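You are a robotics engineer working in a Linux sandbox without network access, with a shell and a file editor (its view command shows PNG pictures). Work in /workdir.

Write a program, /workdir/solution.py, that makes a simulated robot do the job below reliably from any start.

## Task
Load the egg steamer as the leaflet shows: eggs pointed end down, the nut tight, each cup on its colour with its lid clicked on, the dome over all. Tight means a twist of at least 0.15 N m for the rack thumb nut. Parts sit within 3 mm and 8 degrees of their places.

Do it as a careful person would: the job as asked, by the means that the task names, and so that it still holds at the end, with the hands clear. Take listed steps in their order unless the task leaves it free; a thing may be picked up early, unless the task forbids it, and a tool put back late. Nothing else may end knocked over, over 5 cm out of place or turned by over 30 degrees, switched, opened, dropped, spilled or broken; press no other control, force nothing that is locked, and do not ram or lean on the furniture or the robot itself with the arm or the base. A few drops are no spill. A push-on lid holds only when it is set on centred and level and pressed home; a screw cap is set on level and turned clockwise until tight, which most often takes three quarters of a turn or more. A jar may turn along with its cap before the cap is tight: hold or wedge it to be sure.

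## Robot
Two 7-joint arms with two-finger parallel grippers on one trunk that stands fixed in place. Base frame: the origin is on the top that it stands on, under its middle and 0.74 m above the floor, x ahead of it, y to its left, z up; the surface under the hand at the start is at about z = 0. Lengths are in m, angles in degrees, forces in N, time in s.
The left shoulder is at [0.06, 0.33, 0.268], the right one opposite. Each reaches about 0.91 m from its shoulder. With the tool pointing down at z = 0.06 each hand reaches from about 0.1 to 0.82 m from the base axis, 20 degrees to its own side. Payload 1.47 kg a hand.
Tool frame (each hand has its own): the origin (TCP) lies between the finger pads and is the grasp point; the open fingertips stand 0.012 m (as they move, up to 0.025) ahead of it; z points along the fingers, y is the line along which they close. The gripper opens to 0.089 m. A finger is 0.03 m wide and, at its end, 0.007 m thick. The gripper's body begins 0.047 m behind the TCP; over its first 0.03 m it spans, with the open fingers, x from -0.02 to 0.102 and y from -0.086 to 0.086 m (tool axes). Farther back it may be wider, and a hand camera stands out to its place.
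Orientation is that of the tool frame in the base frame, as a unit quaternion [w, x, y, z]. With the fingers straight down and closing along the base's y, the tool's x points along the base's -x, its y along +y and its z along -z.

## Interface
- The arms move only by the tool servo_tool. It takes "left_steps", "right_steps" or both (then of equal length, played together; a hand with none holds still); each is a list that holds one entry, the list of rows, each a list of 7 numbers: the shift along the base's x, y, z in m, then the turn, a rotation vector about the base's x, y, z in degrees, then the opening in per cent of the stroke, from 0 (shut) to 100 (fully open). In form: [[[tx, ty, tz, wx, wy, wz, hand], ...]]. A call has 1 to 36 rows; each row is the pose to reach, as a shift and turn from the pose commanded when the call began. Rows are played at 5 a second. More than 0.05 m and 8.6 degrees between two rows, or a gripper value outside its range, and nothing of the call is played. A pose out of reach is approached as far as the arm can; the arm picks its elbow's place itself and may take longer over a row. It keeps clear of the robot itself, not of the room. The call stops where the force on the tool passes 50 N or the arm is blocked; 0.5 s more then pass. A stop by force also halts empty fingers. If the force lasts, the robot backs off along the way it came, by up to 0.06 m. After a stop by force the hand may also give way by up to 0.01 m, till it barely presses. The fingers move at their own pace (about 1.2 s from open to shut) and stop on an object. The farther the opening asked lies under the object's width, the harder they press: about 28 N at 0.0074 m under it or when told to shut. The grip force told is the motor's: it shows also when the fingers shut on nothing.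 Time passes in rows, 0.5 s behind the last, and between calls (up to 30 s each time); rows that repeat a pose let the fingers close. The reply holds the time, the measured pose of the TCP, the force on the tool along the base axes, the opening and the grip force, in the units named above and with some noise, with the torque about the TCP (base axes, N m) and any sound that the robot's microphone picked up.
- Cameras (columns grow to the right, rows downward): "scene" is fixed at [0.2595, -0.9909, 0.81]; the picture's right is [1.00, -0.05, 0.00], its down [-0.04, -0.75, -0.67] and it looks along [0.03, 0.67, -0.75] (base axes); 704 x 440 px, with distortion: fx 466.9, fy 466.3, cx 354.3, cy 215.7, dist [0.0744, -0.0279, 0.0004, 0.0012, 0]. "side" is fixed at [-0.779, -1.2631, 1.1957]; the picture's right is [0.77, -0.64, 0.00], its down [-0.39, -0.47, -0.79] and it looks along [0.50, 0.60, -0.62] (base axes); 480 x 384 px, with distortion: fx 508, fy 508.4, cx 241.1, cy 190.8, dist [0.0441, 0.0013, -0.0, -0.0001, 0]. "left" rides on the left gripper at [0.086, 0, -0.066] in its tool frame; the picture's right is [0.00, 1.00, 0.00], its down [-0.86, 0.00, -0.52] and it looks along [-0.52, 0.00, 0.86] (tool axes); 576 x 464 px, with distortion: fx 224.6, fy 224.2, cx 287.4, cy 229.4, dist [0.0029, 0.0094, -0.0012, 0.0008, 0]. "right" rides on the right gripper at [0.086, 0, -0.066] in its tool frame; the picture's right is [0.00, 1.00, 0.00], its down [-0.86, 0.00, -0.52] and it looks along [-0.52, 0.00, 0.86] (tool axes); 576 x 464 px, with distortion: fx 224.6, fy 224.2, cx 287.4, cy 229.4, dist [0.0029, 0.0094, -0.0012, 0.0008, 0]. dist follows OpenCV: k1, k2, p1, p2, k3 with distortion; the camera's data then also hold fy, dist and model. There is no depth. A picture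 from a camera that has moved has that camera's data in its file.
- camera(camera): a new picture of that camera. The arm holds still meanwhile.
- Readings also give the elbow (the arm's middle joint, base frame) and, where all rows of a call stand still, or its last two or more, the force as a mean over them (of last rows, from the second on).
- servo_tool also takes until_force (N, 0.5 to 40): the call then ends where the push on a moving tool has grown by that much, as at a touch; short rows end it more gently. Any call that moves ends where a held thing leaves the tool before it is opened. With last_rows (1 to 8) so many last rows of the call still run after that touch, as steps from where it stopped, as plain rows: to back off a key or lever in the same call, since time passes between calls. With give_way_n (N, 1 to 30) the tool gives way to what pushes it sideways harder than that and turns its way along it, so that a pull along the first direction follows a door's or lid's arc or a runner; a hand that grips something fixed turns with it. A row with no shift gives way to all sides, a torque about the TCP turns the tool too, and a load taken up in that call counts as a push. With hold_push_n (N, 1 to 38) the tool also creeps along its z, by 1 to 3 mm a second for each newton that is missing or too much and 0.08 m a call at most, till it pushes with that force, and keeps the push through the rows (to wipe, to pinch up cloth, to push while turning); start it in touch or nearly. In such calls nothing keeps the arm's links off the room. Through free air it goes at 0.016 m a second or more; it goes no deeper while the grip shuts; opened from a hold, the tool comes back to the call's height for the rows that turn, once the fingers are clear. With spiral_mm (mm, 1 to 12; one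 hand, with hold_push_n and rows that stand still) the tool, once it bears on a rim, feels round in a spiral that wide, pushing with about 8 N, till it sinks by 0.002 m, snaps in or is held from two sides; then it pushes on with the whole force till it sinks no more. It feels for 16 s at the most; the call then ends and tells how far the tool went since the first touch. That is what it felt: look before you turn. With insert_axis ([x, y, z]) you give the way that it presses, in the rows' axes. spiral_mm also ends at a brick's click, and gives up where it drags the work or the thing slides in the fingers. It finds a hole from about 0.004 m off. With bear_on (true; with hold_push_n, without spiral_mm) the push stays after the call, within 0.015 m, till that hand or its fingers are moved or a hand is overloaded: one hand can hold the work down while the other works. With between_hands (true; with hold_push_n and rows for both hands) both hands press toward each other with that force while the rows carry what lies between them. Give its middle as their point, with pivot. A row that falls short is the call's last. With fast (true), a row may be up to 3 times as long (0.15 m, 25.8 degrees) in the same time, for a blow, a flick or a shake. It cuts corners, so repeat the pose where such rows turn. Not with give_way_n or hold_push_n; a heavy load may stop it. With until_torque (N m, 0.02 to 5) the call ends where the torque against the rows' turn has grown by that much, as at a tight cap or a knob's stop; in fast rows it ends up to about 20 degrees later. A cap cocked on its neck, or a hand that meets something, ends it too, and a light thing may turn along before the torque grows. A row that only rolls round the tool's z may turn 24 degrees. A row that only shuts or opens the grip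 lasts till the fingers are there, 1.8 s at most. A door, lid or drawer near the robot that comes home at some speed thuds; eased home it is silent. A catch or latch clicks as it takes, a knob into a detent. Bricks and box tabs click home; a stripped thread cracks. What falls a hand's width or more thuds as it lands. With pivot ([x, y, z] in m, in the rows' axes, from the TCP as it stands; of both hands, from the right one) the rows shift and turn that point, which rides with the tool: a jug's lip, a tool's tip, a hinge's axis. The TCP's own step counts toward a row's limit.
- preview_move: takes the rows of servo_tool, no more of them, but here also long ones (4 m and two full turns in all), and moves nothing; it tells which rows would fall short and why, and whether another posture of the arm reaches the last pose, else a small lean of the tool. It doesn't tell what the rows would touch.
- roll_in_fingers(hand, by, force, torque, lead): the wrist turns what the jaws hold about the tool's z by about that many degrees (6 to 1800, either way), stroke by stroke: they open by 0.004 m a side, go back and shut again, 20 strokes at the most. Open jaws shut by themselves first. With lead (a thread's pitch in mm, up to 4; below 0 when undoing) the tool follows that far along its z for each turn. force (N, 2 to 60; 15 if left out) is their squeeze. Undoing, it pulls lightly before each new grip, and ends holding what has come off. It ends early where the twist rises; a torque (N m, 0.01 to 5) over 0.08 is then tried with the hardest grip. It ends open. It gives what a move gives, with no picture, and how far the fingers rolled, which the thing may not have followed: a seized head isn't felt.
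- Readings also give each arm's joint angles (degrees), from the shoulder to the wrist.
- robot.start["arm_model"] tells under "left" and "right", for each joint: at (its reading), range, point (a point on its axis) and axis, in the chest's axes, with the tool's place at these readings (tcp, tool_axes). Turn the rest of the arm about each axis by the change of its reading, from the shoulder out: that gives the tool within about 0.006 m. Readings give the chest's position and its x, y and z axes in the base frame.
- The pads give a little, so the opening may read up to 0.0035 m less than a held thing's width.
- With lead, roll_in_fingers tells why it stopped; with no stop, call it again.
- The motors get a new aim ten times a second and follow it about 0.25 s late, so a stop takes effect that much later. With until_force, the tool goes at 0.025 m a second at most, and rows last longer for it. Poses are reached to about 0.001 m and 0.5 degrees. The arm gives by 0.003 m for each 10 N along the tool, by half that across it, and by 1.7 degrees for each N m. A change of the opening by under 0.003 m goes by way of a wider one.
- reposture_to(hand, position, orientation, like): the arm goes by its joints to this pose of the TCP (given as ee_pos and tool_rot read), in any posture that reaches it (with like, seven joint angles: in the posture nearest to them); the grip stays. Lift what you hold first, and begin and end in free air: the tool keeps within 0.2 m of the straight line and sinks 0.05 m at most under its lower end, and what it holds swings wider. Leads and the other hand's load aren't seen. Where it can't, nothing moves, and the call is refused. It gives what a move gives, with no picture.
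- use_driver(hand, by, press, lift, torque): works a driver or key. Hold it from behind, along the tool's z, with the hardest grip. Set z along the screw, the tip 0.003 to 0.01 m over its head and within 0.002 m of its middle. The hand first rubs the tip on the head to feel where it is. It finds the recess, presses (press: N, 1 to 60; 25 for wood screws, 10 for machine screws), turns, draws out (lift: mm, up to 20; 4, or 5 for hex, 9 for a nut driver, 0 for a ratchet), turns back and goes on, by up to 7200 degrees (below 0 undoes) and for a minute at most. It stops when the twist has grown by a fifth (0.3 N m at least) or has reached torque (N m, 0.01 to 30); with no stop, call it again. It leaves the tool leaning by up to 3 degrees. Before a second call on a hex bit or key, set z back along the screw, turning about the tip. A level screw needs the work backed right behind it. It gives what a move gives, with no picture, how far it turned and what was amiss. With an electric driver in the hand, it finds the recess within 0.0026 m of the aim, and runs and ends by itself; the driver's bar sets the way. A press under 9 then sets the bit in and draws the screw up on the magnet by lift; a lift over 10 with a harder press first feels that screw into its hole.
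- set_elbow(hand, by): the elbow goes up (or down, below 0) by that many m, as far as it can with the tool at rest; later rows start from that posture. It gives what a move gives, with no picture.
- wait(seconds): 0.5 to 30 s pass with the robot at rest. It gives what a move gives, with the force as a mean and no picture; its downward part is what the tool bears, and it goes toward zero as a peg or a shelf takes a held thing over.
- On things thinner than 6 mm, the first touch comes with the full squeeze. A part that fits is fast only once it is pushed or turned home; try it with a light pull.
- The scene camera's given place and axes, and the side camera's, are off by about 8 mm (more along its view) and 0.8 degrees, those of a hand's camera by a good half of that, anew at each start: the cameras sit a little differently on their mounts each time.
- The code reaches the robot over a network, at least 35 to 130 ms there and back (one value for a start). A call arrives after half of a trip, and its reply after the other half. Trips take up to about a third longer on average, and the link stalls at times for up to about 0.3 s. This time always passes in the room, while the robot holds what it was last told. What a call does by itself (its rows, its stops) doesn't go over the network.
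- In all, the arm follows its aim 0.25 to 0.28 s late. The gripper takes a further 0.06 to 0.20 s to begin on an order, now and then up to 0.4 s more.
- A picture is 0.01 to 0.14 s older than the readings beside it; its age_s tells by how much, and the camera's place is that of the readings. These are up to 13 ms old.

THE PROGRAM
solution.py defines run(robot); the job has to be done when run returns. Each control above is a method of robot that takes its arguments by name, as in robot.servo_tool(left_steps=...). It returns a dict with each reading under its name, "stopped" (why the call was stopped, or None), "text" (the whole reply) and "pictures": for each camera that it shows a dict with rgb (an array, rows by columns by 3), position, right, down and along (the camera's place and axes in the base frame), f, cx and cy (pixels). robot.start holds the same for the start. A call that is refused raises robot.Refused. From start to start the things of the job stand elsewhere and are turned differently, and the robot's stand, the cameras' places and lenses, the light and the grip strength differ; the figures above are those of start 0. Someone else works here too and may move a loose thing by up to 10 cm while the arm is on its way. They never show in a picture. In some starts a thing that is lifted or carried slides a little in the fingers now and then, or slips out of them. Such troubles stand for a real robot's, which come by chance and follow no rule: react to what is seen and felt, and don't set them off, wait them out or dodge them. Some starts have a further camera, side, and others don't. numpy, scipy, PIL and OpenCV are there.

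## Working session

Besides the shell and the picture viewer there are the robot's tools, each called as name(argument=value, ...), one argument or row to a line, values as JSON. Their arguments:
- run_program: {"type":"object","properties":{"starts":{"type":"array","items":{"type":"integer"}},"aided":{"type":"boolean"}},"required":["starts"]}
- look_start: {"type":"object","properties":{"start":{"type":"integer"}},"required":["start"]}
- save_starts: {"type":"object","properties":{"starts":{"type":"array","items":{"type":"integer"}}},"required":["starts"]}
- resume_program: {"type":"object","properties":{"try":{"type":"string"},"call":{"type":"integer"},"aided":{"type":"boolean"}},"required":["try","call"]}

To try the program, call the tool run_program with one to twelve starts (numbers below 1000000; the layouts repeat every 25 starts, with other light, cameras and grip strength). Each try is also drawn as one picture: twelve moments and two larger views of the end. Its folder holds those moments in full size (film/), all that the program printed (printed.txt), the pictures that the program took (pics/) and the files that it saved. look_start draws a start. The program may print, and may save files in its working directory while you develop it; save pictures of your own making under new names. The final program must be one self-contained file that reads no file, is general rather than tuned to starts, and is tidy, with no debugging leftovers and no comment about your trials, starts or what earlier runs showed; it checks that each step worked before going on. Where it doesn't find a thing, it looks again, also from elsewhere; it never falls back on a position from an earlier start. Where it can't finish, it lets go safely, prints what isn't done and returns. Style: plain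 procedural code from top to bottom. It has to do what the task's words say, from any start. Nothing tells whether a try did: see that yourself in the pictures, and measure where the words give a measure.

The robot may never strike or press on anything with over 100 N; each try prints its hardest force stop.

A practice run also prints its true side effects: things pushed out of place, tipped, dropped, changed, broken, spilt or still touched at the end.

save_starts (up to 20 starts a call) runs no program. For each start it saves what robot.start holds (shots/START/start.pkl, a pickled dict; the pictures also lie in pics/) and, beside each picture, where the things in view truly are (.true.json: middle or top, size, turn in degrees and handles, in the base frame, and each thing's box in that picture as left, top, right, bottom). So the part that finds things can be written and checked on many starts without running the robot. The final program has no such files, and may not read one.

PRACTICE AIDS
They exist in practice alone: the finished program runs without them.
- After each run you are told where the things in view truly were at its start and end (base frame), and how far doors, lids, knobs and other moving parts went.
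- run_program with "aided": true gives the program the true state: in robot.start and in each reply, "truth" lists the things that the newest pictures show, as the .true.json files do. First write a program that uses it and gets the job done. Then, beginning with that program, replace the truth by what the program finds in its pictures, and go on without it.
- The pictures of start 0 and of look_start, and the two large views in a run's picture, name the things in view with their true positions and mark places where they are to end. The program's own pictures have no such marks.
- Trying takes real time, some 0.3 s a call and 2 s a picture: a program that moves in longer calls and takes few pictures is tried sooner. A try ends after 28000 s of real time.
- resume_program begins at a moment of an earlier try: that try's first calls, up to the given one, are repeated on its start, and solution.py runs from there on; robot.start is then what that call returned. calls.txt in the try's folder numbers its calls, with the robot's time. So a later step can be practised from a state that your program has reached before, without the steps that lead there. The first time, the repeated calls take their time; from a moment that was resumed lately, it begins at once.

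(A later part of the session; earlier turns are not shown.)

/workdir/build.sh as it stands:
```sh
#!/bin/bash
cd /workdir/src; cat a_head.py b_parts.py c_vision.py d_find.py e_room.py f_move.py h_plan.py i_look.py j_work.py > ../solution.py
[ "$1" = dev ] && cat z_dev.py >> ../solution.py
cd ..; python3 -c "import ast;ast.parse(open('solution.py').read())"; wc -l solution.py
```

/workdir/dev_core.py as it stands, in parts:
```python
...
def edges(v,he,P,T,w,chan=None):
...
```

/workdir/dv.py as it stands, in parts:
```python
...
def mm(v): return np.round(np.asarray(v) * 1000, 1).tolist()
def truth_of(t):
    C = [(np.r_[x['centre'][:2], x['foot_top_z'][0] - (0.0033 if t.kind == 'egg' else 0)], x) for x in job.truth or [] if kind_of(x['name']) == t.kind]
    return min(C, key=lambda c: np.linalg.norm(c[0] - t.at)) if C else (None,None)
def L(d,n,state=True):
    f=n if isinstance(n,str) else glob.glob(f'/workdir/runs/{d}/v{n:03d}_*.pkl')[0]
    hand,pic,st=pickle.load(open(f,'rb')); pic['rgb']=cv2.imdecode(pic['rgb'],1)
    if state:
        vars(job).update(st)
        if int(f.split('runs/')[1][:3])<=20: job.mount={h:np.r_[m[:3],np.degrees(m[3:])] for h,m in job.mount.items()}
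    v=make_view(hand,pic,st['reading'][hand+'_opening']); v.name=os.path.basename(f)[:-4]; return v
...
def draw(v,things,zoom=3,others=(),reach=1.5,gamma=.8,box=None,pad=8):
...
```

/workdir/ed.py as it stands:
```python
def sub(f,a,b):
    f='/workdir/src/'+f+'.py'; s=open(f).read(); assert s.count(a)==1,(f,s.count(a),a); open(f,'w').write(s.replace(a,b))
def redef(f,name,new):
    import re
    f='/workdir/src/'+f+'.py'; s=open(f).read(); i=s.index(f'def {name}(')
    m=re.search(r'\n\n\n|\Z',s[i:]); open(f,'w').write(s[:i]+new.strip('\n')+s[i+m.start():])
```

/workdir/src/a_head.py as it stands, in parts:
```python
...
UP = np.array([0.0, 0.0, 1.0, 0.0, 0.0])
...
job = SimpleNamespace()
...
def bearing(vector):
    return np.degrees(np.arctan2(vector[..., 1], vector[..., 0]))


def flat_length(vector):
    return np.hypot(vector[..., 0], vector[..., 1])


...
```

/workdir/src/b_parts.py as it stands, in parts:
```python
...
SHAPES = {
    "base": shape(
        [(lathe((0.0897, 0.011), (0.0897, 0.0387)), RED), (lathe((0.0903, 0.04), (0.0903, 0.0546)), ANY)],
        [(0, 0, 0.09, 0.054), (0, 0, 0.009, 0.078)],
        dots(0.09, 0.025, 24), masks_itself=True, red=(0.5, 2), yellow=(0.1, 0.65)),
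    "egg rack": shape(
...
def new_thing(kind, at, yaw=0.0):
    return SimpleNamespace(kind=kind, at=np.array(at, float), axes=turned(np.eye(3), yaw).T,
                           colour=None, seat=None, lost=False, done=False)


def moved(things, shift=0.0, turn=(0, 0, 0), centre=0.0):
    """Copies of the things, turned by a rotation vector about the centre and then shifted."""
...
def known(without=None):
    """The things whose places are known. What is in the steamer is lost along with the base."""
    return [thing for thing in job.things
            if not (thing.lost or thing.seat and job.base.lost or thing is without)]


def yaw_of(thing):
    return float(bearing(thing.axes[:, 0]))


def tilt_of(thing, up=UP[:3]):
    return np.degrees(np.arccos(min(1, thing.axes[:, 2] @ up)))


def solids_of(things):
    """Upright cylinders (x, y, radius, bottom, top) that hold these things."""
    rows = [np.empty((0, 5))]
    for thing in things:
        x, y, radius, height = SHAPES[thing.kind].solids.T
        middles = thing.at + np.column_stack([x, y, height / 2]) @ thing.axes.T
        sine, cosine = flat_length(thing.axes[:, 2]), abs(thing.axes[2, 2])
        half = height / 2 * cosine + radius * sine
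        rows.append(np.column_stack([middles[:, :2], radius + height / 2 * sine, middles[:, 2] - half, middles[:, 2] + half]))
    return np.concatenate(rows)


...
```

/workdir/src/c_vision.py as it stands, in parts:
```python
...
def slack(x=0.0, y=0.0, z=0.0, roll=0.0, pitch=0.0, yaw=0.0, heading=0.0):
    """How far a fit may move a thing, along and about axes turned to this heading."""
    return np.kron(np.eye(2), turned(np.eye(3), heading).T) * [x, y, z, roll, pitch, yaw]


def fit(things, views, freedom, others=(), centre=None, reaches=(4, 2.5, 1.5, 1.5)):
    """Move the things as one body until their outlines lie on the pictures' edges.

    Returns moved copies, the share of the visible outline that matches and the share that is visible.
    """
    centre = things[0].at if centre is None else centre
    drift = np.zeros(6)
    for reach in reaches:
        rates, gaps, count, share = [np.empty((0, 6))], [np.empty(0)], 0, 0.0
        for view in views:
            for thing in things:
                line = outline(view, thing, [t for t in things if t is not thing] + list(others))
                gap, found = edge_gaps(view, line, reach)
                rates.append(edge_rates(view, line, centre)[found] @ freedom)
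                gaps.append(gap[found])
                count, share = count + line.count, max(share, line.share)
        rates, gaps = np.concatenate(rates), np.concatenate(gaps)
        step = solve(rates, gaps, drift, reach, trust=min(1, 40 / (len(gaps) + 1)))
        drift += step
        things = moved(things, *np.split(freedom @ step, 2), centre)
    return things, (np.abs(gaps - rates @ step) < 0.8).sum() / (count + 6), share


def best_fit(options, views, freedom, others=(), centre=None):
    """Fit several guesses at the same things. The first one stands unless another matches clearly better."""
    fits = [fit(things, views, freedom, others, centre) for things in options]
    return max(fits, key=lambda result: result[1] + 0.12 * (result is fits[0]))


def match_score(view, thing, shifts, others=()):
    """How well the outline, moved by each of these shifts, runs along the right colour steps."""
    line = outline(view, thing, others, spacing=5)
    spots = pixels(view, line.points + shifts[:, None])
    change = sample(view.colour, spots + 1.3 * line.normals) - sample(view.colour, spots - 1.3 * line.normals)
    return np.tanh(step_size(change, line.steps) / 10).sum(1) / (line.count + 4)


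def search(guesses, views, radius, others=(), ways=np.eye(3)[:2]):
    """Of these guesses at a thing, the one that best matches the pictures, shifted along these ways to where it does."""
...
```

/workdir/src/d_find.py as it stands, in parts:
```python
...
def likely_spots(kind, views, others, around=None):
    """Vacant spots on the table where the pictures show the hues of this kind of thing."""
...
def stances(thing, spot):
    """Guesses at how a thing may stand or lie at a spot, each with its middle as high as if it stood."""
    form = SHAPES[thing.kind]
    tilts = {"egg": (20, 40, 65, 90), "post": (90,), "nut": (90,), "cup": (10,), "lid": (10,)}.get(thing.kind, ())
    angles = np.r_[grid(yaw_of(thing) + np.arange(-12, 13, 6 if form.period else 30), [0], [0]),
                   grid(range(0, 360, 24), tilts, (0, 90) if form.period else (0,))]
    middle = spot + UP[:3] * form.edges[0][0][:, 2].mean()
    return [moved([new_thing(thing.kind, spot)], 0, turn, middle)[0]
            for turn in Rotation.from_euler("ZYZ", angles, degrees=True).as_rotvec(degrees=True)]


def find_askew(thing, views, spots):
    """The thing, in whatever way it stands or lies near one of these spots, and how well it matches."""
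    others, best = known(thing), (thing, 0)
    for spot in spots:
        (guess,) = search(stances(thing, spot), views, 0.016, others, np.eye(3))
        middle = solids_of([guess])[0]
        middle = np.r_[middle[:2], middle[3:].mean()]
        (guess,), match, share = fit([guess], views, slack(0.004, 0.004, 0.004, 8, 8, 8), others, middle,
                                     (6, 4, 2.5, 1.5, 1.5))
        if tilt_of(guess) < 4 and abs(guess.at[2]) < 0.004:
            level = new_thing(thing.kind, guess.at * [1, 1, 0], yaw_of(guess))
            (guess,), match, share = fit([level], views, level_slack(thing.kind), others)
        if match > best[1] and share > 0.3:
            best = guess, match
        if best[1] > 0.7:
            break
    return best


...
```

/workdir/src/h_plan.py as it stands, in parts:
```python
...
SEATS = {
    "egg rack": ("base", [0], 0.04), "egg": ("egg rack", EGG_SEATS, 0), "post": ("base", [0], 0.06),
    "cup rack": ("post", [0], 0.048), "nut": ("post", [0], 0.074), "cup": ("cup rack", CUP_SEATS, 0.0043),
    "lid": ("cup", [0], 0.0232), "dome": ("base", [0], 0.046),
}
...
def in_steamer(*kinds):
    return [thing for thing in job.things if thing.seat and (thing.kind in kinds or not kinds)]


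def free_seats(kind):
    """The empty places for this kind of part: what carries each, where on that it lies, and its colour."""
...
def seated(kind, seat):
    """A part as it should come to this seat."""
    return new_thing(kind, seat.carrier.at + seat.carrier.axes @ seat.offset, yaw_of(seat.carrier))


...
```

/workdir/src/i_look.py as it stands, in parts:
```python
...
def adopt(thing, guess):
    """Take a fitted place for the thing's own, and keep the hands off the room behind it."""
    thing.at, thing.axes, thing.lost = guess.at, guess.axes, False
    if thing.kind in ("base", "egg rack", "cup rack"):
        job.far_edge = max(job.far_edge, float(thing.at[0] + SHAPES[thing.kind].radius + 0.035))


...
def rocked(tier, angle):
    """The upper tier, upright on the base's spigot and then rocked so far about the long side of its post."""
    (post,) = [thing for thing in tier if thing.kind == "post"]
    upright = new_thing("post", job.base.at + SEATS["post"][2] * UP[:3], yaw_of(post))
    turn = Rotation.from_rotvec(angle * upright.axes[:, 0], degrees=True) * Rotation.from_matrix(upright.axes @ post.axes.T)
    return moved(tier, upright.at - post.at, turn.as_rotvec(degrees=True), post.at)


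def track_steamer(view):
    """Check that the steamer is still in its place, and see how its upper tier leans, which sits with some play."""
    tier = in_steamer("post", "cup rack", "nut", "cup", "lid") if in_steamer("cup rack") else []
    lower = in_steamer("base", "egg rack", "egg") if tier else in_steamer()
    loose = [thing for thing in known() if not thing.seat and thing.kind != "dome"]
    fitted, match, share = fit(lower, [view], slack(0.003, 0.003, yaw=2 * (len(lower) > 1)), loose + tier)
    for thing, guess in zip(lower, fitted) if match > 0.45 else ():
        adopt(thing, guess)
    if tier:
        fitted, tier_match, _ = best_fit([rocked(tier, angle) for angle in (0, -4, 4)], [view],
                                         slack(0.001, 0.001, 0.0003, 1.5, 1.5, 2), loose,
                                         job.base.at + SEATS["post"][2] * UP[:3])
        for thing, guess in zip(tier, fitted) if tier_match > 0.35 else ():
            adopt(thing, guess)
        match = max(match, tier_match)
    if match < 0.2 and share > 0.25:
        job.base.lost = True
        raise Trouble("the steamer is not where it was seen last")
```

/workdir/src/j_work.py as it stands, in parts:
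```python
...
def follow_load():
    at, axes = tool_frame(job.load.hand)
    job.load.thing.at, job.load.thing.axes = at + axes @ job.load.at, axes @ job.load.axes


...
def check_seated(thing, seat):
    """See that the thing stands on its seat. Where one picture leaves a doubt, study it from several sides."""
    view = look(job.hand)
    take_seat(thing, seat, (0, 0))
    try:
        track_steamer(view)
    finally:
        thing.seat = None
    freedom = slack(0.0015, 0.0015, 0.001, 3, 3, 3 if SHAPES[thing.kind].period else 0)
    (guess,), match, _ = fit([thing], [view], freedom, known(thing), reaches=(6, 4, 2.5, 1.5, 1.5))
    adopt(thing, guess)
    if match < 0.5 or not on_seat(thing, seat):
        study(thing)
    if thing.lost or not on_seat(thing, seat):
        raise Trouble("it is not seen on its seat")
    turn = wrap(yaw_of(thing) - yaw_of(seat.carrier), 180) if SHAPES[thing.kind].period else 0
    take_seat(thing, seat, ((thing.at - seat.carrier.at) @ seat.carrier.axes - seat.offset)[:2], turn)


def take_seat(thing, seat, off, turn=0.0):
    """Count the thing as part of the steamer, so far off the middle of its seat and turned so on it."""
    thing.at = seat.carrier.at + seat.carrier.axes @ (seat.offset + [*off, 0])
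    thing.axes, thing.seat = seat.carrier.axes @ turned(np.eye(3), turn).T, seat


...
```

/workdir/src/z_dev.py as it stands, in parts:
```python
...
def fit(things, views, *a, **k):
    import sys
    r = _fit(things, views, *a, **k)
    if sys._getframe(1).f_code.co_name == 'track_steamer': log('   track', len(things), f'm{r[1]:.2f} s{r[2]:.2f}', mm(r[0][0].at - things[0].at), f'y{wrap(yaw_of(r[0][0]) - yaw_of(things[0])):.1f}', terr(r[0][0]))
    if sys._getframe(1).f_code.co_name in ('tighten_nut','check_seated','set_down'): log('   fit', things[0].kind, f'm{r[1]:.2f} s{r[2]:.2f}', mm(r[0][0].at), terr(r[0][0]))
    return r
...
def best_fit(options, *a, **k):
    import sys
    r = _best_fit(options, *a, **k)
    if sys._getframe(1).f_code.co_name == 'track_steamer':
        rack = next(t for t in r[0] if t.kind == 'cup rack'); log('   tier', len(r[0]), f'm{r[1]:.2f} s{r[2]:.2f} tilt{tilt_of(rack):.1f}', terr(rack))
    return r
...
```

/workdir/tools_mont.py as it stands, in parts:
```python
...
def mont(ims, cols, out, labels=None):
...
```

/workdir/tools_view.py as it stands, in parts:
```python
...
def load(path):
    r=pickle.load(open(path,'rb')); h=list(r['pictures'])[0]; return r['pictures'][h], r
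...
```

```bash
cd /workdir && cat tmp/a.txt | tail -1; cat > t_askew.py <<'E'
from dv import *
def case(d,ns,kind=None):
    V=[L(d,n) for n in ns]
    for t in job.things: t.done=False
    V=[L(d,n,False) for n in ns]
    lost=[t for t in job.things if t.lost]
    print(d,[v.name for v in V],[(t.kind,mm(t.at)) for t in lost])
    ims=[]
    for t in lost:
        t0=time.time()
        spots=[t.at]+list(likely_spots(t.kind,V,known(t),t.at)[:4])
        g,m=find_askew(t,V,spots)
        at,x=truth_of(g)
        print('  ',len(spots),f'm{m:.2f} tilt{tilt_of(g):.0f} dir{bearing(g.axes[:,2]):.0f}',mm(g.at),'mid',mm(g.at+g.axes[:,2]*.0323),'true',x and (mm(x['centre']),x['tilt']),f'{time.time()-t0:.0f}s')
        ims+=[draw(v,[g],box=220,pad=20,others=known(t)) for v in V]
    return ims
ims=[]
for d,ns in (('018_start1',(39,40)),('018_start12',(27,28)),('018_start8',(23,24)),('018_start8',(72,73))):
    ims+=case(d,ns)
mont(ims,'tmp/m.png',4)
E
cat tools_mont.py; OMP_NUM_THREADS=1 python3 t_askew.py
```

```text
015_start0 [np.True_, np.True_] 10s 81s lost [] egg rack:1.0 base:1.6 cup rack:0.6 dome:0.4 cup:0.8 egg:1.2 post:0.8 nut:0.1
import sys, cv2, numpy as np
def mont(ims, cols, out, labels=None):
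    h=max(i.shape[0] for i in ims); w=max(i.shape[1] for i in ims)
    rows=(len(ims)+cols-1)//cols
    M=np.zeros((rows*h,cols*w,3),np.uint8)
    for k,i in enumerate(ims):
        i=i.copy()
        if labels: cv2.putText(i,str(labels[k]),(5,20),0,0.7,(0,255,255),2)
        M[k//cols*h:k//cols*h+i.shape[0],k%cols*w:k%cols*w+i.shape[1]]=i
    cv2.imwrite(out,M)
018_start1 ['v039_look_at', 'v040_look_at'] [('egg', [154.7, -5.6, -0.0])]
   2 m0.93 tilt22 dir-157 [164.0, -2.4, 1.3] mid [152.9, -7.0, 31.3] true ([154.0, -7.0, 32.0], 24) 4s
018_start12 ['v027_look_at', 'v028_look_at'] [('egg', [221.8, 25.9, -0.0])]
   3 m0.73 tilt0 dir0 [219.3, 30.4, 0.0] mid [219.3, 30.4, 32.3] true ([220.0, 29.0, 33.0], 17) 4s
018_start8 ['v023_look_at', 'v024_look_at'] [('egg', [151.5, 72.5, -0.0])]
   5 m0.87 tilt21 dir154 [162.0, 72.0, 0.6] mid [151.7, 76.9, 30.8] true ([152.0, 76.0, 32.0], 26) 4s
018_start8 ['v072_look_at', 'v073_look_at'] [('cup rack', [353.8, 225.0, -0.0])]
   2 m0.73 tilt0 dir0 [341.2, 197.5, 0.0] mid [341.2, 197.5, 32.3] true ([341.0, 197.0, 10.0], 0) 5sTraceback (most recent call last):
  File "/workdir/t_askew.py", line 20, in <module>
    mont(ims,'tmp/m.png',4)
    ~~~~^^^^^^^^^^^^^^^^^^^
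  File "/workdir/tools_mont.py", line 4, in mont
    rows=(len(ims)+cols-1)//cols
          ~~~~~~~~^~~~~
TypeError: unsupported operand type(s) for +: 'int' and 'str'
```

```bash
cd /workdir && sed -i "s/mont(ims,'tmp\/m.png',4)/mont(ims,4,'tmp\/m.png')/" t_askew.py && OMP_NUM_THREADS=1 python3 t_askew.py >/dev/null
```

```text
(no output)
```

View /workdir/tmp/m.png

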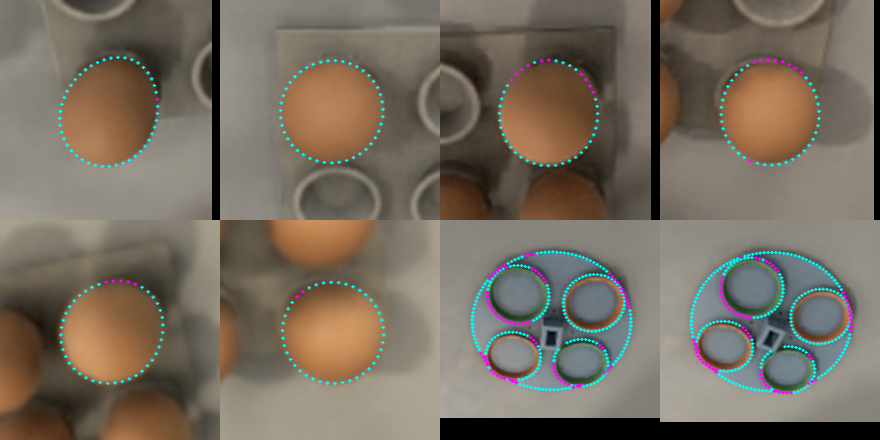

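```bash
cd /workdir && OMP_NUM_THREADS=1 python3 - <<'E'
from dv import *
for d,ns in (('018_start1',(39,40)),('018_start12',(27,28)),('018_start8',(23,24))):
    V=[L(d,n) for n in ns]; V=[L(d,n,False) for n in ns]
    t=[t for t in job.things if t.lost][0]; others=known(t)
    print(d,[np.round(np.degrees(np.arctan2(flat_length(v.eye-t.at),v.eye[2]-.03))) for v in V],[np.round(bearing(v.eye-t.at)) for v in V], truth_of(t)[1])
    S=stances(t,t.at)
    for tilt in (0,20,40,65,90):
        G=[g for g in S if abs(tilt_of(g)-tilt)<1]
        (g,)=search(G,V,.016,others,np.eye(3))
        mid=g.at+g.axes[:,2]*.0323
        sc=sum(match_score(v,g,np.zeros((1,3)),others)[0] for v in V)
        for sl in (8,20):
            (h,),m,s=fit([g],V,slack(.004,.004,.004,sl,sl,8),others,mid,(6,4,2.5,1.5,1.5))
            print('  ',tilt,f'sc{sc:.2f} dir{bearing(g.axes[:,2]):.0f}',mm(mid),'->',sl,f'm{m:.2f} tilt{tilt_of(h):.0f} dir{bearing(h.axes[:,2]):.0f}',mm(h.at+h.axes[:,2]*.0323))
E
```

```text
018_start1 [np.float64(29.0), np.float64(29.0)] [np.float64(74.0), np.float64(173.0)] {'name': 'brown egg', 'centre': [0.154, -0.007, 0.032], 'size': [0.043, 0.043, 0.057], 'yaw': -89.0, 'tilt': 24, 'foot_top_z': [-0.005, 0.07]}
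   0 sc1.66 dir0 [152.5, -7.8, 30.1] -> 8 m0.70 tilt4 dir180 [151.1, -7.8, 31.2]
   0 sc1.66 dir0 [152.5, -7.8, 30.1] -> 20 m0.94 tilt22 dir-160 [153.0, -7.1, 31.2]
   20 sc1.69 dir-144 [152.5, -7.8, 30.1] -> 8 m0.93 tilt22 dir-158 [152.9, -7.0, 31.3]
   20 sc1.69 dir-144 [152.5, -7.8, 30.1] -> 20 m0.94 tilt23 dir-159 [153.0, -7.0, 31.3]
   40 sc1.67 dir-144 [152.5, -7.8, 32.3] -> 8 m0.81 tilt37 dir-152 [154.0, -6.6, 31.1]
   40 sc1.67 dir-144 [152.5, -7.8, 32.3] -> 20 m0.94 tilt24 dir-159 [153.1, -7.0, 31.5]
   65 sc1.50 dir168 [154.7, -7.8, 32.3] -> 8 m0.52 tilt62 dir168 [156.6, -8.7, 33.5]
   65 sc1.50 dir168 [154.7, -7.8, 32.3] -> 20 m0.62 tilt46 dir169 [155.3, -8.4, 32.3]
   90 sc1.44 dir48 [150.3, -10.0, 30.1] -> 8 m0.51 tilt90 dir47 [149.5, -12.3, 30.0]
   90 sc1.44 dir48 [150.3, -10.0, 30.1] -> 20 m0.55 tilt88 dir47 [149.6, -12.2, 29.8]
018_start12 [np.float64(29.0), np.float64(29.0)] [np.float64(66.0), np.float64(166.0)] {'name': 'brown egg', 'centre': [0.22, 0.029, 0.033], 'size': [0.043, 0.043, 0.057], 'yaw': -103.0, 'tilt': 17, 'foot_top_z': [-0.003, 0.068]}
   0 sc1.67 dir0 [219.6, 30.3, 32.3] -> 8 m0.86 tilt5 dir135 [219.8, 30.0, 31.8]
   0 sc1.67 dir0 [219.6, 30.3, 32.3] -> 20 m0.94 tilt14 dir133 [220.4, 29.4, 32.1]
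   20 sc1.67 dir120 [219.6, 28.1, 32.3] -> 8 m0.94 tilt19 dir128 [220.5, 29.0, 32.2]
   20 sc1.67 dir120 [219.6, 28.1, 32.3] -> 20 m0.94 tilt18 dir131 [220.5, 29.1, 32.2]
   40 sc1.66 dir120 [219.6, 28.1, 32.3] -> 8 m0.76 tilt35 dir120 [221.2, 27.5, 32.6]
   40 sc1.66 dir120 [219.6, 28.1, 32.3] -> 20 m0.94 tilt20 dir129 [220.7, 28.9, 32.2]
   65 sc1.51 dir144 [221.8, 28.1, 34.5] -> 8 m0.58 tilt63 dir144 [223.9, 26.9, 34.5]
   65 sc1.51 dir144 [221.8, 28.1, 34.5] -> 20 m0.66 tilt54 dir146 [223.6, 27.4, 33.8]
   90 sc1.31 dir168 [224.0, 28.1, 34.5] -> 8 m0.52 tilt89 dir168 [226.3, 28.6, 36.6]
   90 sc1.31 dir168 [224.0, 28.1, 34.5] -> 20 m0.57 tilt82 dir169 [226.2, 28.7, 35.9]
018_start8 [np.float64(30.0), np.float64(29.0)] [np.float64(75.0), np.float64(177.0)] {'name': 'brown egg', 'centre': [0.152, 0.076, 0.032], 'size': [0.043, 0.043, 0.057], 'yaw': -87.0, 'tilt': 26, 'foot_top_z': [-0.006, 0.07]}
   0 sc1.64 dir0 [151.5, 76.9, 30.1] -> 8 m0.72 tilt4 dir126 [150.1, 77.3, 29.9]
   0 sc1.64 dir0 [151.5, 76.9, 30.1] -> 20 m0.92 tilt21 dir132 [151.2, 76.3, 30.5]
   20 sc1.66 dir168 [151.5, 76.9, 32.3] -> 8 m0.88 tilt21 dir152 [151.6, 76.9, 30.7]
   20 sc1.66 dir168 [151.5, 76.9, 32.3] -> 20 m0.91 tilt25 dir138 [151.7, 76.2, 30.8]
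   40 sc1.65 dir144 [151.5, 76.9, 34.5] -> 8 m0.87 tilt35 dir143 [152.1, 76.1, 31.8]
   40 sc1.65 dir144 [151.5, 76.9, 34.5] -> 20 m0.90 tilt27 dir139 [151.8, 76.3, 31.2]
   65 sc1.53 dir120 [151.5, 74.7, 32.3] -> 8 m0.50 tilt62 dir120 [152.7, 72.6, 33.2]
   65 sc1.53 dir120 [151.5, 74.7, 32.3] -> 20 m0.63 tilt44 dir118 [151.8, 74.0, 31.6]
   90 sc1.29 dir168 [153.7, 76.9, 32.3] -> 8 m0.44 tilt88 dir170 [156.6, 75.9, 34.1]
   90 sc1.29 dir168 [153.7, 76.9, 32.3] -> 20 m0.49 tilt80 dir169 [156.3, 75.8, 33.4]
```

```bash
cd /workdir && cat mkset.py; cat > t_seated.py <<'E'
from dv import *
import sys
def nearest_seat(t): return min(free_seats(t.kind),key=lambda s:np.linalg.norm(seated(t.kind,s).at-t.at))
R={}
for d in sys.argv[1:]:
  for f in sorted(glob.glob(f'/workdir/runs/{d}/v*check_seated.pkl')):
    v=L(d,f); t=job.failed[-1][0]
    if t.kind in('lid',): continue
    t.seat=None; seat=nearest_seat(t)
    take_seat(t,seat,(0,0))
    try: track_steamer(v)
    except Trouble as e: print(d,v.name,e)
    t.seat=None
    at,x=truth_of(t)
    row=[]
    for sp in (3,10,20):
        (g,),m,s=fit([t],[v],slack(.0015,.0015,.001,sp,sp,3 if SHAPES[t.kind].period else 0),known(t),reaches=(6,4,2.5,1.5,1.5),centre=t.at+(t.axes[:,2]*.03 if t.kind=='egg' else 0))
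        off=(g.at-seat.carrier.at)@seat.carrier.axes-seat.offset
        row+=[m,tilt_of(g,seat.carrier.axes[:,2]),flat_length(off)*1e3,off[2]*1e3]
    R.setdefault(t.kind,[]).append((d,v.name,x and x['tilt'],s,row))
pickle.dump(R,open(f'tmp/seated_{sys.argv[1]}.pkl','wb'))
E
export OMP_NUM_THREADS=1; (python3 t_seated.py 018_start{1,2,3,4,5,6} & python3 t_seated.py 018_start{7,8,9,11,12,13}; wait); python3 - <<'E'
import pickle,numpy as np
np.set_printoptions(precision=2,suppress=True,linewidth=170)
R={}
for f in ('018_start1','018_start7'):
    for k,v in pickle.load(open(f'/workdir/tmp/seated_{f}.pkl','rb')).items(): R.setdefault(k,[]).extend(v)
for k,v in R.items():
    A=np.array([r[4] for r in v]); print(k,len(v),'true tilts',sorted([r[2] or 0 for r in v])[-4:],'share min',min(r[3] for r in v))
    for q in (0,50,90,100): print('  ',q,np.percentile(A,q,axis=0))
    for r in v:
        if r[4][0]<.5 or r[4][1]>4 or r[4][2]>2.5: print('     ',r[:3],round(r[3],2),np.array(r[4]))
E
```

```text
# index of close views with the thing being handled and its truth
from dv import *
S=[]
for d in sorted(glob.glob('runs/018_*'))+sorted(glob.glob('runs/01[57]_*')):
    F=sorted(glob.glob(d+'/v*.pkl')); prev=''
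    for f in F:
        who=f.split('_',2)[2][:-4] if 0 else os.path.basename(f)[5:-4]
        if who in('pick_up','set_down','check_seated'):
            hand,pic,st=pickle.load(open(f,'rb'))
            if not st.get('failed'): continue
            vars(job).update(st); kind=st['failed'][-1][0]; at,_=tool_frame(hand)
            stage={'pick_up':'second' if prev=='first' and at[2]<lastz-.04 else 'first','set_down':'held','check_seated':'seated'}[who]
            C=[x for x in st['truth'] if kind_of(x['name'])==kind]
            x=min(C,key=lambda x:flat_length(np.array(x['centre'])-at)) if C else None
            if x and flat_length(np.array(x['centre'])-at)>.06: x=None
            S.append((f,kind,stage,x)); prev=stage; lastz=at[2]
        else: prev=''
pickle.dump(S,open('tmp/set.pkl','wb'))
import collections; print(sorted(collections.Counter((k,s,x is not None) for _,k,s,x in S).items()))Traceback (most recent call last):
  File "/workdir/t_seated.py", line 8, in <module>
    if t.kind in('lid',): continue
       ^^^^^^
AttributeError: 'str' object has no attribute 'kind'. Did you mean: 'find'?
Traceback (most recent call last):
  File "/workdir/t_seated.py", line 8, in <module>
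    if t.kind in('lid',): continue
       ^^^^^^
AttributeError: 'str' object has no attribute 'kind'. Did you mean: 'find'?
Traceback (most recent call last):
  File "<stdin>", line 5, in <module>
FileNotFoundError: [Errno 2] No such file or directory: '/workdir/tmp/seated_018_start1.pkl'
```

```bash
cd /workdir && python3 - <<'E'
s=open('t_seated.py').read()
s=s.replace("t=job.failed[-1][0]\n","kind=job.failed[-1][0]; t=min([t for t in job.things if t.kind==kind],key=lambda t:flat_length(t.at-v.tcp))\n")
open('t_seated.py','w').write(s)
E
cat > t_seated2.py <<'E'
import pickle,numpy as np
np.set_printoptions(precision=2,suppress=True,linewidth=170)
R={}
for f in ('018_start1','018_start7'):
    for k,v in pickle.load(open(f'/workdir/tmp/seated_{f}.pkl','rb')).items(): R.setdefault(k,[]).extend(v)
for k,v in R.items():
    A=np.array([r[4] for r in v]); print(k,len(v),'true tilts',sorted([r[2] or 0 for r in v])[-4:],'share min',min(r[3] for r in v))
    for q in (0,50,90,100): print('  ',q,np.percentile(A,q,axis=0))
    for r in v:
        if r[4][0]<.5 or r[4][1]>4 or r[4][2]>2.5: print('     ',r[:3],round(r[3],2),np.array(r[4]))
E
export OMP_NUM_THREADS=1; (python3 t_seated.py 018_start{1,2,3,4,5,6} & python3 t_seated.py 018_start{7,8,9,11,12,13}; wait); python3 t_seated2.py
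```

```text
egg rack 12 true tilts [0, 0, 0, 0] share min 0.8637469586374696
   0 [ 0.92  0.04  0.03 -0.33  0.92  0.04  0.02 -0.33  0.92  0.04  0.02 -0.33]
   50 [0.96 0.07 0.07 0.13 0.96 0.08 0.07 0.13 0.96 0.08 0.07 0.13]
   90 [0.98 0.16 0.18 0.39 0.98 0.17 0.18 0.39 0.98 0.17 0.18 0.39]
   100 [0.98 0.17 0.24 0.48 0.98 0.18 0.24 0.48 0.98 0.19 0.24 0.48]
egg 70 true tilts [2, 20, 22, 26] share min 0.8028169014084507
   0 [ 0.2   0.11  0.02 -0.32  0.35  0.25  0.04 -0.22  0.73  0.11  0.01 -0.21]
   50 [ 0.9   0.48  0.54 -0.05  0.9   1.24  0.74 -0.    0.91  1.49  0.72  0.01]
   90 [0.92 0.9  1.05 0.13 0.92 2.39 1.5  0.18 0.92 2.66 1.8  0.18]
   100 [ 0.93  1.24  1.43  0.27  0.93 17.81  7.34  1.42  0.93 23.94 10.45  2.97]
      ('018_start1', 'v051_check_seated', 22) 0.86 [ 0.34  0.51  0.28  0.06  0.55 11.13  5.03  0.75  0.89 20.57  9.42  2.35]
      ('018_start8', 'v048_check_seated', 26) 0.95 [ 0.29  0.28  0.43  0.04  0.35  4.11  1.58  0.13  0.9  23.94 10.45  2.97]
      ('018_start12', 'v032_check_seated', 20) 0.85 [ 0.2   0.48  1.14 -0.05  0.82 17.81  7.34  1.42  0.82 20.3   8.67  1.91]
post 10 true tilts [0, 0, 0, 0] share min 0.9021739130434783
   0 [ 0.5   0.19  0.14 -0.48  0.56  0.2   0.13 -0.36  0.56  0.39  0.13 -0.35]
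   50 [ 0.68  0.51  0.34 -0.1   0.71  1.43  0.49 -0.12  0.7   1.43  0.51 -0.11]
   90 [ 0.79  0.7   0.78  0.03  0.78  3.89  0.72  0.01  0.77  5.14  0.74 -0.01]
   100 [0.81 0.77 0.8  0.09 0.78 4.03 0.73 0.04 0.78 8.09 0.77 0.02]
cup rack 10 true tilts [0, 0, 0, 0] share min 0.7444933920704846
   0 [0.77 0.04 0.   0.17 0.77 0.03 0.   0.18 0.77 0.01 0.   0.18]
   50 [0.8  0.26 0.16 0.32 0.81 0.29 0.16 0.32 0.81 0.29 0.17 0.31]
   90 [0.84 0.47 0.26 0.51 0.84 0.51 0.26 0.52 0.84 0.52 0.26 0.52]
   100 [0.85 0.51 0.27 0.57 0.85 0.56 0.28 0.56 0.86 0.58 0.28 0.56]
nut 10 true tilts [0, 0, 0, 72] share min 1.0
   0 [ 0.19  0.06  0.11 -0.18  0.19  0.12  0.08 -0.19  0.45  0.19  0.12 -0.86]
   50 [ 0.88  0.29  0.27 -0.04  0.89  0.4   0.3  -0.07  0.89  0.42  0.3  -0.06]
   90 [0.91 0.51 0.71 0.11 0.91 0.85 0.71 0.12 0.91 1.57 0.82 0.12]
   100 [0.92 0.66 0.73 0.26 0.91 2.88 0.73 0.26 0.91 9.66 1.55 0.26]
      ('018_start1', 'v068_check_seated', 72) 1.0 [ 0.19  0.66  0.55  0.1   0.19  2.88  0.55 -0.16  0.45  9.66  1.55 -0.86]
cup 46 true tilts [9, 10, 10, 12] share min 0.7341772151898734
   0 [ 0.18  0.14  0.09 -0.51  0.3   0.25  0.11 -0.62  0.3   0.27  0.1  -0.62]
   50 [ 0.73  0.79  0.57 -0.13  0.75  1.82  0.58 -0.12  0.75  1.9   0.64 -0.13]
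   90 [0.84 1.61 1.06 0.13 0.85 5.71 1.08 0.16 0.85 6.19 1.14 0.17]
   100 [0.89 2.01 1.62 0.4  0.89 7.88 1.62 0.42 0.89 7.97 1.68 0.42]
      ('018_start2', 'v067_check_seated', 9) 0.78 [ 0.31  0.94  1.23 -0.38  0.31  4.59  0.35 -0.05  0.31  5.    0.48 -0.15]
      ('018_start2', 'v091_check_seated', 7) 0.76 [ 0.31  0.39  0.56 -0.3   0.31  5.6   0.57 -0.32  0.33  5.98  0.78 -0.39]
      ('018_start4', 'v072_check_seated', 10) 0.78 [ 0.3   0.38  0.96 -0.39  0.3   4.04  0.36 -0.19  0.35  4.91  0.72 -0.3 ]
      ('018_start4', 'v087_check_seated', 10) 0.77 [ 0.41  0.41  0.66 -0.36  0.57  6.55  0.94 -0.4   0.72  7.49  1.47 -0.56]
      ('018_start8', 'v087_check_seated', 12) 0.77 [ 0.18  0.37  0.34  0.02  0.3   5.83  0.34  0.13  0.3   6.41  0.52 -0.11]
      ('018_start11', 'v080_check_seated', 8) 0.8 [ 0.4   1.08  0.49 -0.11  0.42  1.8   0.6  -0.17  0.42  1.91  0.65 -0.19]
      ('018_start12', 'v067_check_seated', 3) 0.8 [0.26 0.89 0.24 0.05 0.42 6.96 0.24 0.29 0.42 7.19 0.3  0.31]
      ('018_start13', 'v080_check_seated', 9) 0.76 [ 0.47  0.79  0.74 -0.36  0.74  6.81  0.49 -0.01  0.75  6.86  0.46 -0.02]
dome 2 true tilts [0, 0] share min 0.4319526627218935
   0 [0.71 0.97 0.27 0.02 0.7  1.02 0.23 0.03 0.7  1.02 0.22 0.03]
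   50 [0.74 1.03 0.31 0.05 0.73 1.08 0.31 0.05 0.74 1.08 0.31 0.05]
   90 [0.77 1.09 0.35 0.07 0.75 1.13 0.38 0.06 0.76 1.13 0.38 0.06]
   100 [0.77 1.1  0.36 0.08 0.76 1.14 0.4  0.06 0.77 1.14 0.4  0.06]
```

```bash
cd /workdir && OMP_NUM_THREADS=1 python3 - <<'E'
from dv import *
ims=[]
def nearest_seat(t): return min(free_seats(t.kind),key=lambda s:np.linalg.norm(seated(t.kind,s).at-t.at))
for d,n in (('018_start2',67),('018_start2',91),('018_start4',72),('018_start4',87),('018_start8',87),('018_start11',80),('018_start12',67),('018_start13',80)):
    v=L(d,n); t=min([t for t in job.things if t.kind=='cup'],key=lambda t:flat_length(t.at-v.tcp)); t.seat=None; seat=nearest_seat(t); take_seat(t,seat,(0,0)); track_steamer(v)
    print(d,n,[(x['name'],mm(x['centre']),x['tilt']) for x in job.truth if x['centre'][2]>.09 and 'dome' not in x['name']], f'rack tilt {tilt_of(seat.carrier):.1f}',mm(t.at))
    ims.append(draw(v,in_steamer('cup','cup rack','nut'),box=400,pad=5))
mont(ims,4,'tmp/m.png')
E
```

```text
018_start2 67 [('tier post', [253.0, -248.0, 101.0], 2), ('cup rack', [254.0, -247.0, 118.0], 2), ('orange egg bite cup', [279.0, -200.0, 129.0], 9), ('rack thumb nut', [254.0, -247.0, 137.0], 2)] rack tilt 1.7 [274.3, -202.6, 111.2]
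018_start2 91 [('tier post', [253.0, -247.0, 101.0], 3), ('cup rack', [254.0, -247.0, 118.0], 3), ('orange egg bite cup', [274.0, -203.0, 126.0], 3), ('green egg bite cup', [303.0, -266.0, 129.0], 7), ('orange egg bite cup', [235.0, -291.0, 129.0], 3), ('rack thumb nut', [255.0, -246.0, 137.0], 3)] rack tilt 3.1 [298.9, -265.4, 110.5]
018_start4 72 [('tier post', [285.0, -257.0, 101.0], 2), ('cup rack', [286.0, -257.0, 118.0], 2), ('orange egg bite cup', [330.0, -227.0, 130.0], 10), ('rack thumb nut', [286.0, -257.0, 137.0], 2)] rack tilt 1.0 [325.2, -227.7, 111.6]
018_start4 87 [('tier post', [284.0, -258.0, 101.0], 0), ('cup rack', [284.0, -258.0, 118.0], 0), ('orange egg bite cup', [250.0, -288.0, 130.0], 10), ('orange egg bite cup', [321.0, -226.0, 127.0], 0), ('rack thumb nut', [284.0, -258.0, 137.0], 0)] rack tilt 0.1 [246.7, -287.4, 112.3]
018_start8 87 [('tier post', [237.0, -256.0, 101.0], 2), ('cup rack', [238.0, -256.0, 118.0], 2), ('orange egg bite cup', [288.0, -234.0, 130.0], 12), ('rack thumb nut', [238.0, -257.0, 137.0], 2)] rack tilt 0.9 [281.8, -234.1, 111.7]
018_start11 80 [('tier post', [361.0, -170.0, 101.0], 0), ('cup rack', [361.0, -170.0, 118.0], 0), ('green egg bite cup', [321.0, -146.0, 130.0], 8), ('orange egg bite cup', [338.0, -213.0, 127.0], 0), ('green egg bite cup', [404.0, -193.0, 127.0], 0), ('orange egg bite cup', [385.0, -127.0, 128.0], 3), ('rack thumb nut', [361.0, -170.0, 137.0], 0)] rack tilt 0.2 [318.3, -146.7, 112.3]
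018_start12 67 [('tier post', [302.0, -258.0, 101.0], 2), ('cup rack', [302.0, -257.0, 118.0], 2), ('orange egg bite cup', [345.0, -230.0, 128.0], 3), ('rack thumb nut', [302.0, -257.0, 137.0], 2)] rack tilt 0.0 [340.0, -229.1, 112.3]
018_start13 80 [('tier post', [311.0, -286.0, 101.0], 0), ('cup rack', [311.0, -286.0, 118.0], 0), ('orange egg bite cup', [342.0, -247.0, 128.0], 3), ('green egg bite cup', [349.0, -317.0, 127.0], 0), ('orange egg bite cup', [283.0, -323.0, 130.0], 9), ('rack thumb nut', [311.0, -286.0, 137.0], 0)] rack tilt 0.5 [281.3, -323.5, 111.9]
```

View /workdir/tmp/m.png

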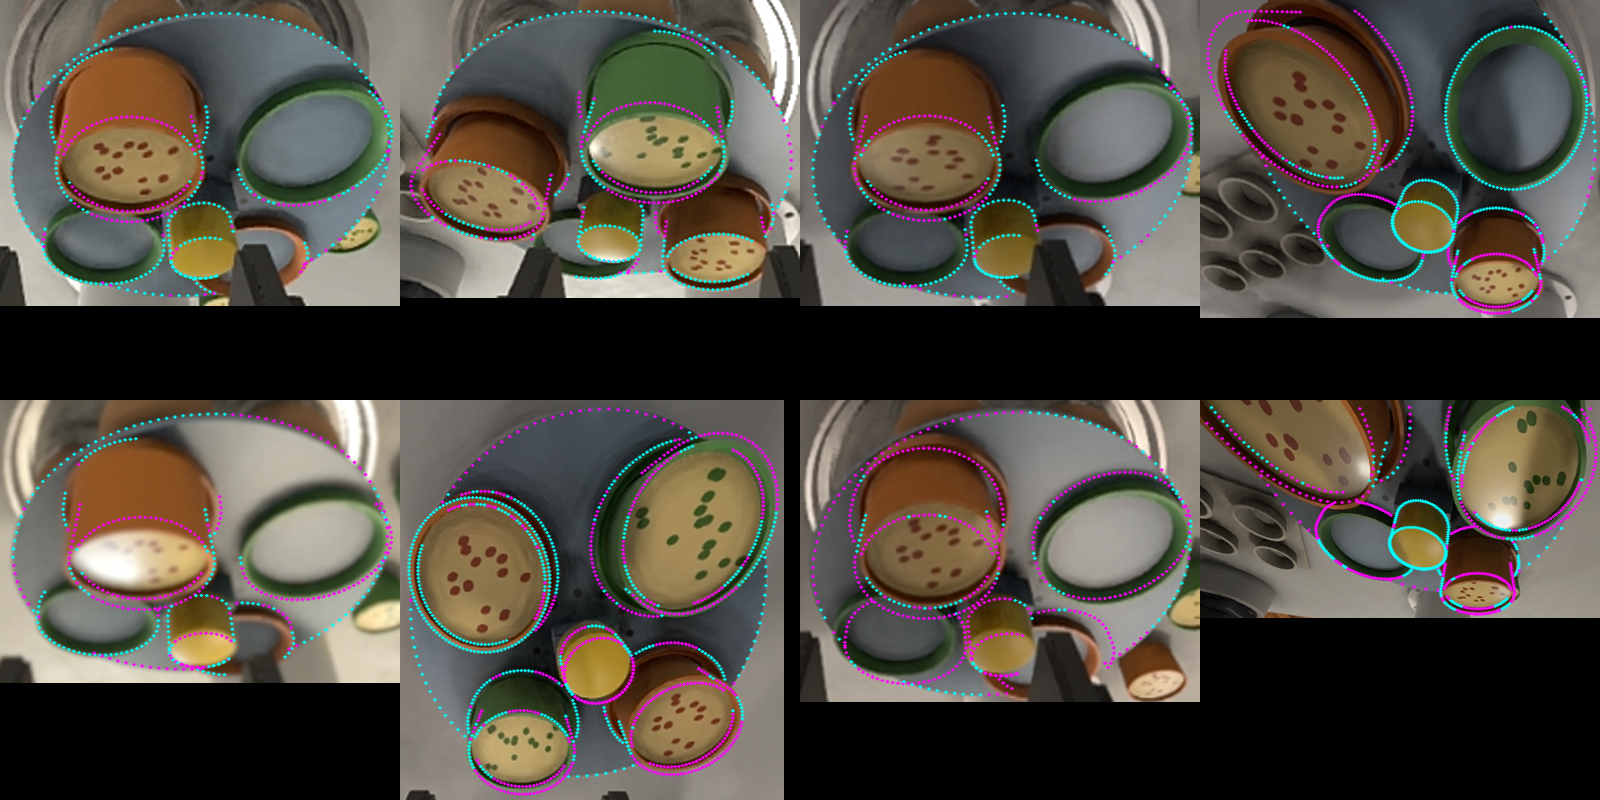

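```bash
cd /workdir && cat > t_tier.py <<'E'
from dv import *
import sys
rows=[]
for d in sys.argv[2:]:
  for f in sorted(glob.glob(f'/workdir/runs/{d}/v*.pkl')):
    if not ('check_seated' in f or 'set_down' in f or 'upright' in f): continue
    v=L(d,f)
    if not in_steamer('cup rack'): continue
    if job.load: 
        follow_load()
    elif job.failed and 'check_seated' in f:
        kind=job.failed[-1][0]; t=min([t for t in job.things if t.kind==kind],key=lambda t:flat_length(t.at-v.tcp)); t.seat=None
    rack,=in_steamer('cup rack')
    at,x=truth_of(rack); bt,bx=truth_of(job.base)
    if x is None: continue
    tier = in_steamer("post", "cup rack", "nut", "cup", "lid"); lower=in_steamer("base", "egg rack", "egg")
    loose = [thing for thing in known() if not thing.seat and thing.kind != "dome"]
    fitted, match, share = fit(lower, [v], slack(0.003, 0.003, yaw=2), loose + tier)
    be0=flat_length(job.base.at-bt) if bx else 0
    for thing, guess in zip(lower, fitted) if match > 0.45 else (): adopt(thing, guess)
    be=flat_length(job.base.at-bt) if bx else 0
    row=[x['tilt'],match,share,be0*1e3,be*1e3]
    c=job.base.at+.06*UP[:3]
    for angles,fr,re in (((0,-4,4),slack(0.001, 0.001, 0.0003, 1.5, 1.5, 2),(4,2.5,1.5,1.5)),((0,-3,3),slack(0.001, 0.001, 0.0003, 3, 1, 2,yaw_of(in_steamer('post')[0])),(7,4,2.5,1.5,1.5)),((0,-3,3),slack(0.002, 0.002, 0.0005, 4, 2, 3,yaw_of(in_steamer('post')[0])),(7,4,2.5,1.5,1.5))):
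        F=[fit(rocked(tier,a),[v],fr,loose,c,re) for a in angles]
        g,m,s=max(F,key=lambda r:r[1]+.05*(r is F[0]))
        r=[t for t in g if t.kind=='cup rack'][0]
        row+=[m,tilt_of(r)-x['tilt'],flat_length(r.at+r.axes[:,2]*.01-x['centre'])*1e3]
    rows.append((d,v.name,row))
pickle.dump(rows,open(f'tmp/tier{sys.argv[1]}.pkl','wb'))
E
cat > t_tier2.py <<'E'
import pickle,numpy as np
np.set_printoptions(precision=2,suppress=True,linewidth=170)
R=sum([pickle.load(open(f'/workdir/tmp/tier{k}.pkl','rb')) for k in 'ab'],[])
A=np.array([r[2] for r in R]); print(len(R))
for q in (0,5,50,95,100): print('  ',q,np.percentile(A,q,axis=0))
for r in R:
    if min(r[2][8],r[2][11])<.4 or max(r[2][10],r[2][13])>1.7 or abs(r[2][12])>1.5: print(r[0],r[1],np.array(r[2]))
E
export OMP_NUM_THREADS=1; time (python3 t_tier.py a 018_start{1,2,3,4,5,6} & python3 t_tier.py b 018_start{7,8,9,11,12,13}; wait); python3 t_tier2.py
```

```text
225
   0 [ 0.    0.    0.    0.04  0.01  0.31 -1.35  0.12  0.31 -1.76  0.1   0.32 -2.01  0.17]
   5 [ 0.    0.    0.    0.28  0.32  0.48 -0.56  0.24  0.48 -0.72  0.23  0.51 -0.41  0.23]
   50 [0.   0.6  0.41 0.7  0.65 0.65 0.23 0.61 0.66 0.24 0.62 0.67 0.25 0.61]
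   95 [4.   0.82 0.54 1.91 1.52 0.83 0.64 1.24 0.83 0.73 1.25 0.84 0.75 1.22]
   100 [4.   0.87 0.57 4.8  4.8  0.89 3.34 4.47 0.89 2.74 4.46 0.89 2.58 4.53]
018_start11 v102_set_down [0.   0.49 0.41 1.08 4.02 0.52 3.34 0.98 0.54 2.74 1.23 0.54 2.58 0.94]
018_start12 v066_set_down [0.   0.83 0.5  0.97 0.52 0.37 0.02 0.39 0.38 0.02 0.38 0.4  0.18 0.46]
018_start12 v067_check_seated [ 2.    0.8   0.5   0.7   0.57  0.47 -0.33  0.61  0.39 -0.65  0.97  0.49 -0.11  0.73]
018_start12 v076_set_down [ 2.    0.4   0.04  0.63  0.63  0.52 -1.3   1.76  0.52 -1.44  1.71  0.68 -0.18  0.22]
018_start12 v081_set_down [ 4.    0.57  0.17  1.94  0.66  0.38 -0.18  0.28  0.45 -1.71  1.61  0.49 -2.01  1.62]
018_start12 v091_set_down [0.   0.   0.   4.8  4.8  0.31 0.41 4.47 0.31 0.46 4.46 0.32 0.54 4.53]
018_start13 v079_set_down [ 4.    0.    0.    2.01  2.01  0.45 -0.66  1.39  0.36 -1.76  1.02  0.56 -0.19  0.94]
real	5m2.548s
user	9m13.852s
sys	0m2.383s
```

```bash
cd /workdir && python3 - <<'E'
from ed import *
sub('b_parts','''def solids_of(things):''','''def middle_of(thing):
    return thing.at + thing.axes[:, 2] * SHAPES[thing.kind].edges[0][0][:, 2].mean()


def solids_of(things):''')
sub('c_vision','''def fit(things, views, freedom, others=(), centre=None, reaches=(4, 2.5, 1.5, 1.5)):
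    """Move the things as one body until their outlines lie on the pictures' edges.
''','''def fit(things, views, freedom, others=(), centre=None, wide=False):
    """Move the things as one body until their outlines lie on the pictures' edges, sought narrowly or widely.
''')
sub('c_vision','''    for reach in reaches:
''','''    for reach in (6.5,) * wide + (4, 2.5, 1.5, 1.5):
''')
sub('c_vision','''def best_fit(options, views, freedom, others=(), centre=None):''','''def best_fit(options, views, freedom, others=(), centre=None, wide=False):''')
sub('c_vision','''fit(things, views, freedom, others, centre) for''','''fit(things, views, freedom, others, centre, wide) for''')
sub('d_find','''    middle = spot + UP[:3] * form.edges[0][0][:, 2].mean()
    return [moved([new_thing(thing.kind, spot)], 0, turn, middle)[0]
''','''    upright = new_thing(thing.kind, spot)
    return [moved([upright], 0, turn, middle_of(upright))[0]
''')
sub('d_find','''        middle = solids_of([guess])[0]
        middle = np.r_[middle[:2], middle[3:].mean()]
        (guess,), match, share = fit([guess], views, slack(0.004, 0.004, 0.004, 8, 8, 8), others, middle,
                                     (6, 4, 2.5, 1.5, 1.5))
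''','''        freedom = slack(0.004, 0.004, 0.004, 25, 25, 10)
        (guess,), match, share = fit([guess], views, freedom, others, middle_of(guess), wide=True)
''')
sub('i_look','''    fitted, match, share = fit(lower, [view], slack(0.003, 0.003, yaw=2 * (len(lower) > 1)), loose + tier)
''','''    spread = 0.0015 if tier else 0.003
    fitted, match, share = fit(lower, [view], slack(spread, spread, yaw=2 * (len(lower) > 1)), loose + tier)
''')
sub('i_look','''        fitted, tier_match, _ = best_fit([rocked(tier, angle) for angle in (0, -4, 4)], [view],
                                         slack(0.001, 0.001, 0.0003, 1.5, 1.5, 2), loose,
                                         job.base.at + SEATS["post"][2] * UP[:3])
''','''        options, spigot = [rocked(tier, angle) for angle in (0, -3, 3)], job.base.at + SEATS["post"][2] * UP[:3]
        freedom = slack(0.002, 0.002, 0.0005, 4, 2, 3, yaw_of(job.base))
        fitted, tier_match, _ = best_fit(options, [view], freedom, loose, spigot, wide=True)
''')
sub('j_work','''    freedom = slack(0.0015, 0.0015, 0.001, 3, 3, 3 if SHAPES[thing.kind].period else 0)
    (guess,), match, _ = fit([thing], [view], freedom, known(thing), reaches=(6, 4, 2.5, 1.5, 1.5))
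''','''    tilt = 20 if thing.kind == "egg" else 3
    freedom = slack(0.0015, 0.0015, 0.001, tilt, tilt, 3 if SHAPES[thing.kind].period else 0)
    (guess,), match, _ = fit([thing], [view], freedom, known(thing), middle_of(thing), wide=True)
''')
E
grep -n "reaches" src/*.py; ./build.sh dev; export OMP_NUM_THREADS=1; python3 t_askew.py; timeout 400 python3 dev_plan.py 1 3 9
```

```text
1575 solution.py
018_start1 ['v039_look_at', 'v040_look_at'] [('egg', [154.7, -5.6, -0.0])]
   2 m0.94 tilt23 dir-160 [164.9, -2.7, 1.6] mid [153.0, -7.0, 31.3] true ([154.0, -7.0, 32.0], 24) 3s
018_start12 ['v027_look_at', 'v028_look_at'] [('egg', [221.8, 25.9, -0.0])]
   3 m0.94 tilt16 dir134 [226.5, 23.0, 1.1] mid [220.5, 29.3, 32.2] true ([220.0, 29.0, 33.0], 17) 3s
018_start8 ['v023_look_at', 'v024_look_at'] [('egg', [151.5, 72.5, -0.0])]
   5 m0.91 tilt26 dir137 [162.0, 66.7, 1.7] mid [151.7, 76.2, 30.9] true ([152.0, 76.0, 32.0], 26) 3s
018_start8 ['v072_look_at', 'v073_look_at'] [('cup rack', [353.8, 225.0, -0.0])]
   2 m0.72 tilt0 dir0 [341.2, 197.5, 0.0] mid [341.2, 197.5, 32.3] true ([341.0, 197.0, 10.0], 0) 4s
3  ek:R15/0.9 eg:R20/1.0 eg:R15/0.6 eg:R15/0.6 eg:R10/0.3 eg:R10/0.3 eg:R10/0.3 pt:R10/0.5 ck:R5/1.1 nt:L25/1.7 cp:R15/0.8 cp:R30/1.9 cp:R20/1.0 cp:R5/1.2 ld:R10/0.4 ld:R10/0.2 ld:R10/0.2 ld:R10/0.3 de:R0/0.0 rows 1498 32s
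9  ek:R15/0.8 eg:R20/1.1 eg:R15/0.7 eg:R15/0.5 eg:R10/0.3 eg:R10/0.3 eg:R10/0.3 pt:R10/0.6 ck:R5/0.9 nt:R15/0.7 cp:R20/0.7 cp:R20/0.8 cp:R15/0.6 cp:R25/1.5 ld:R10/0.5 ld:R10/0.3 ld:R10/0.3 ld:R10/0.3 de:R0/0.0 rows 1380 31s
```

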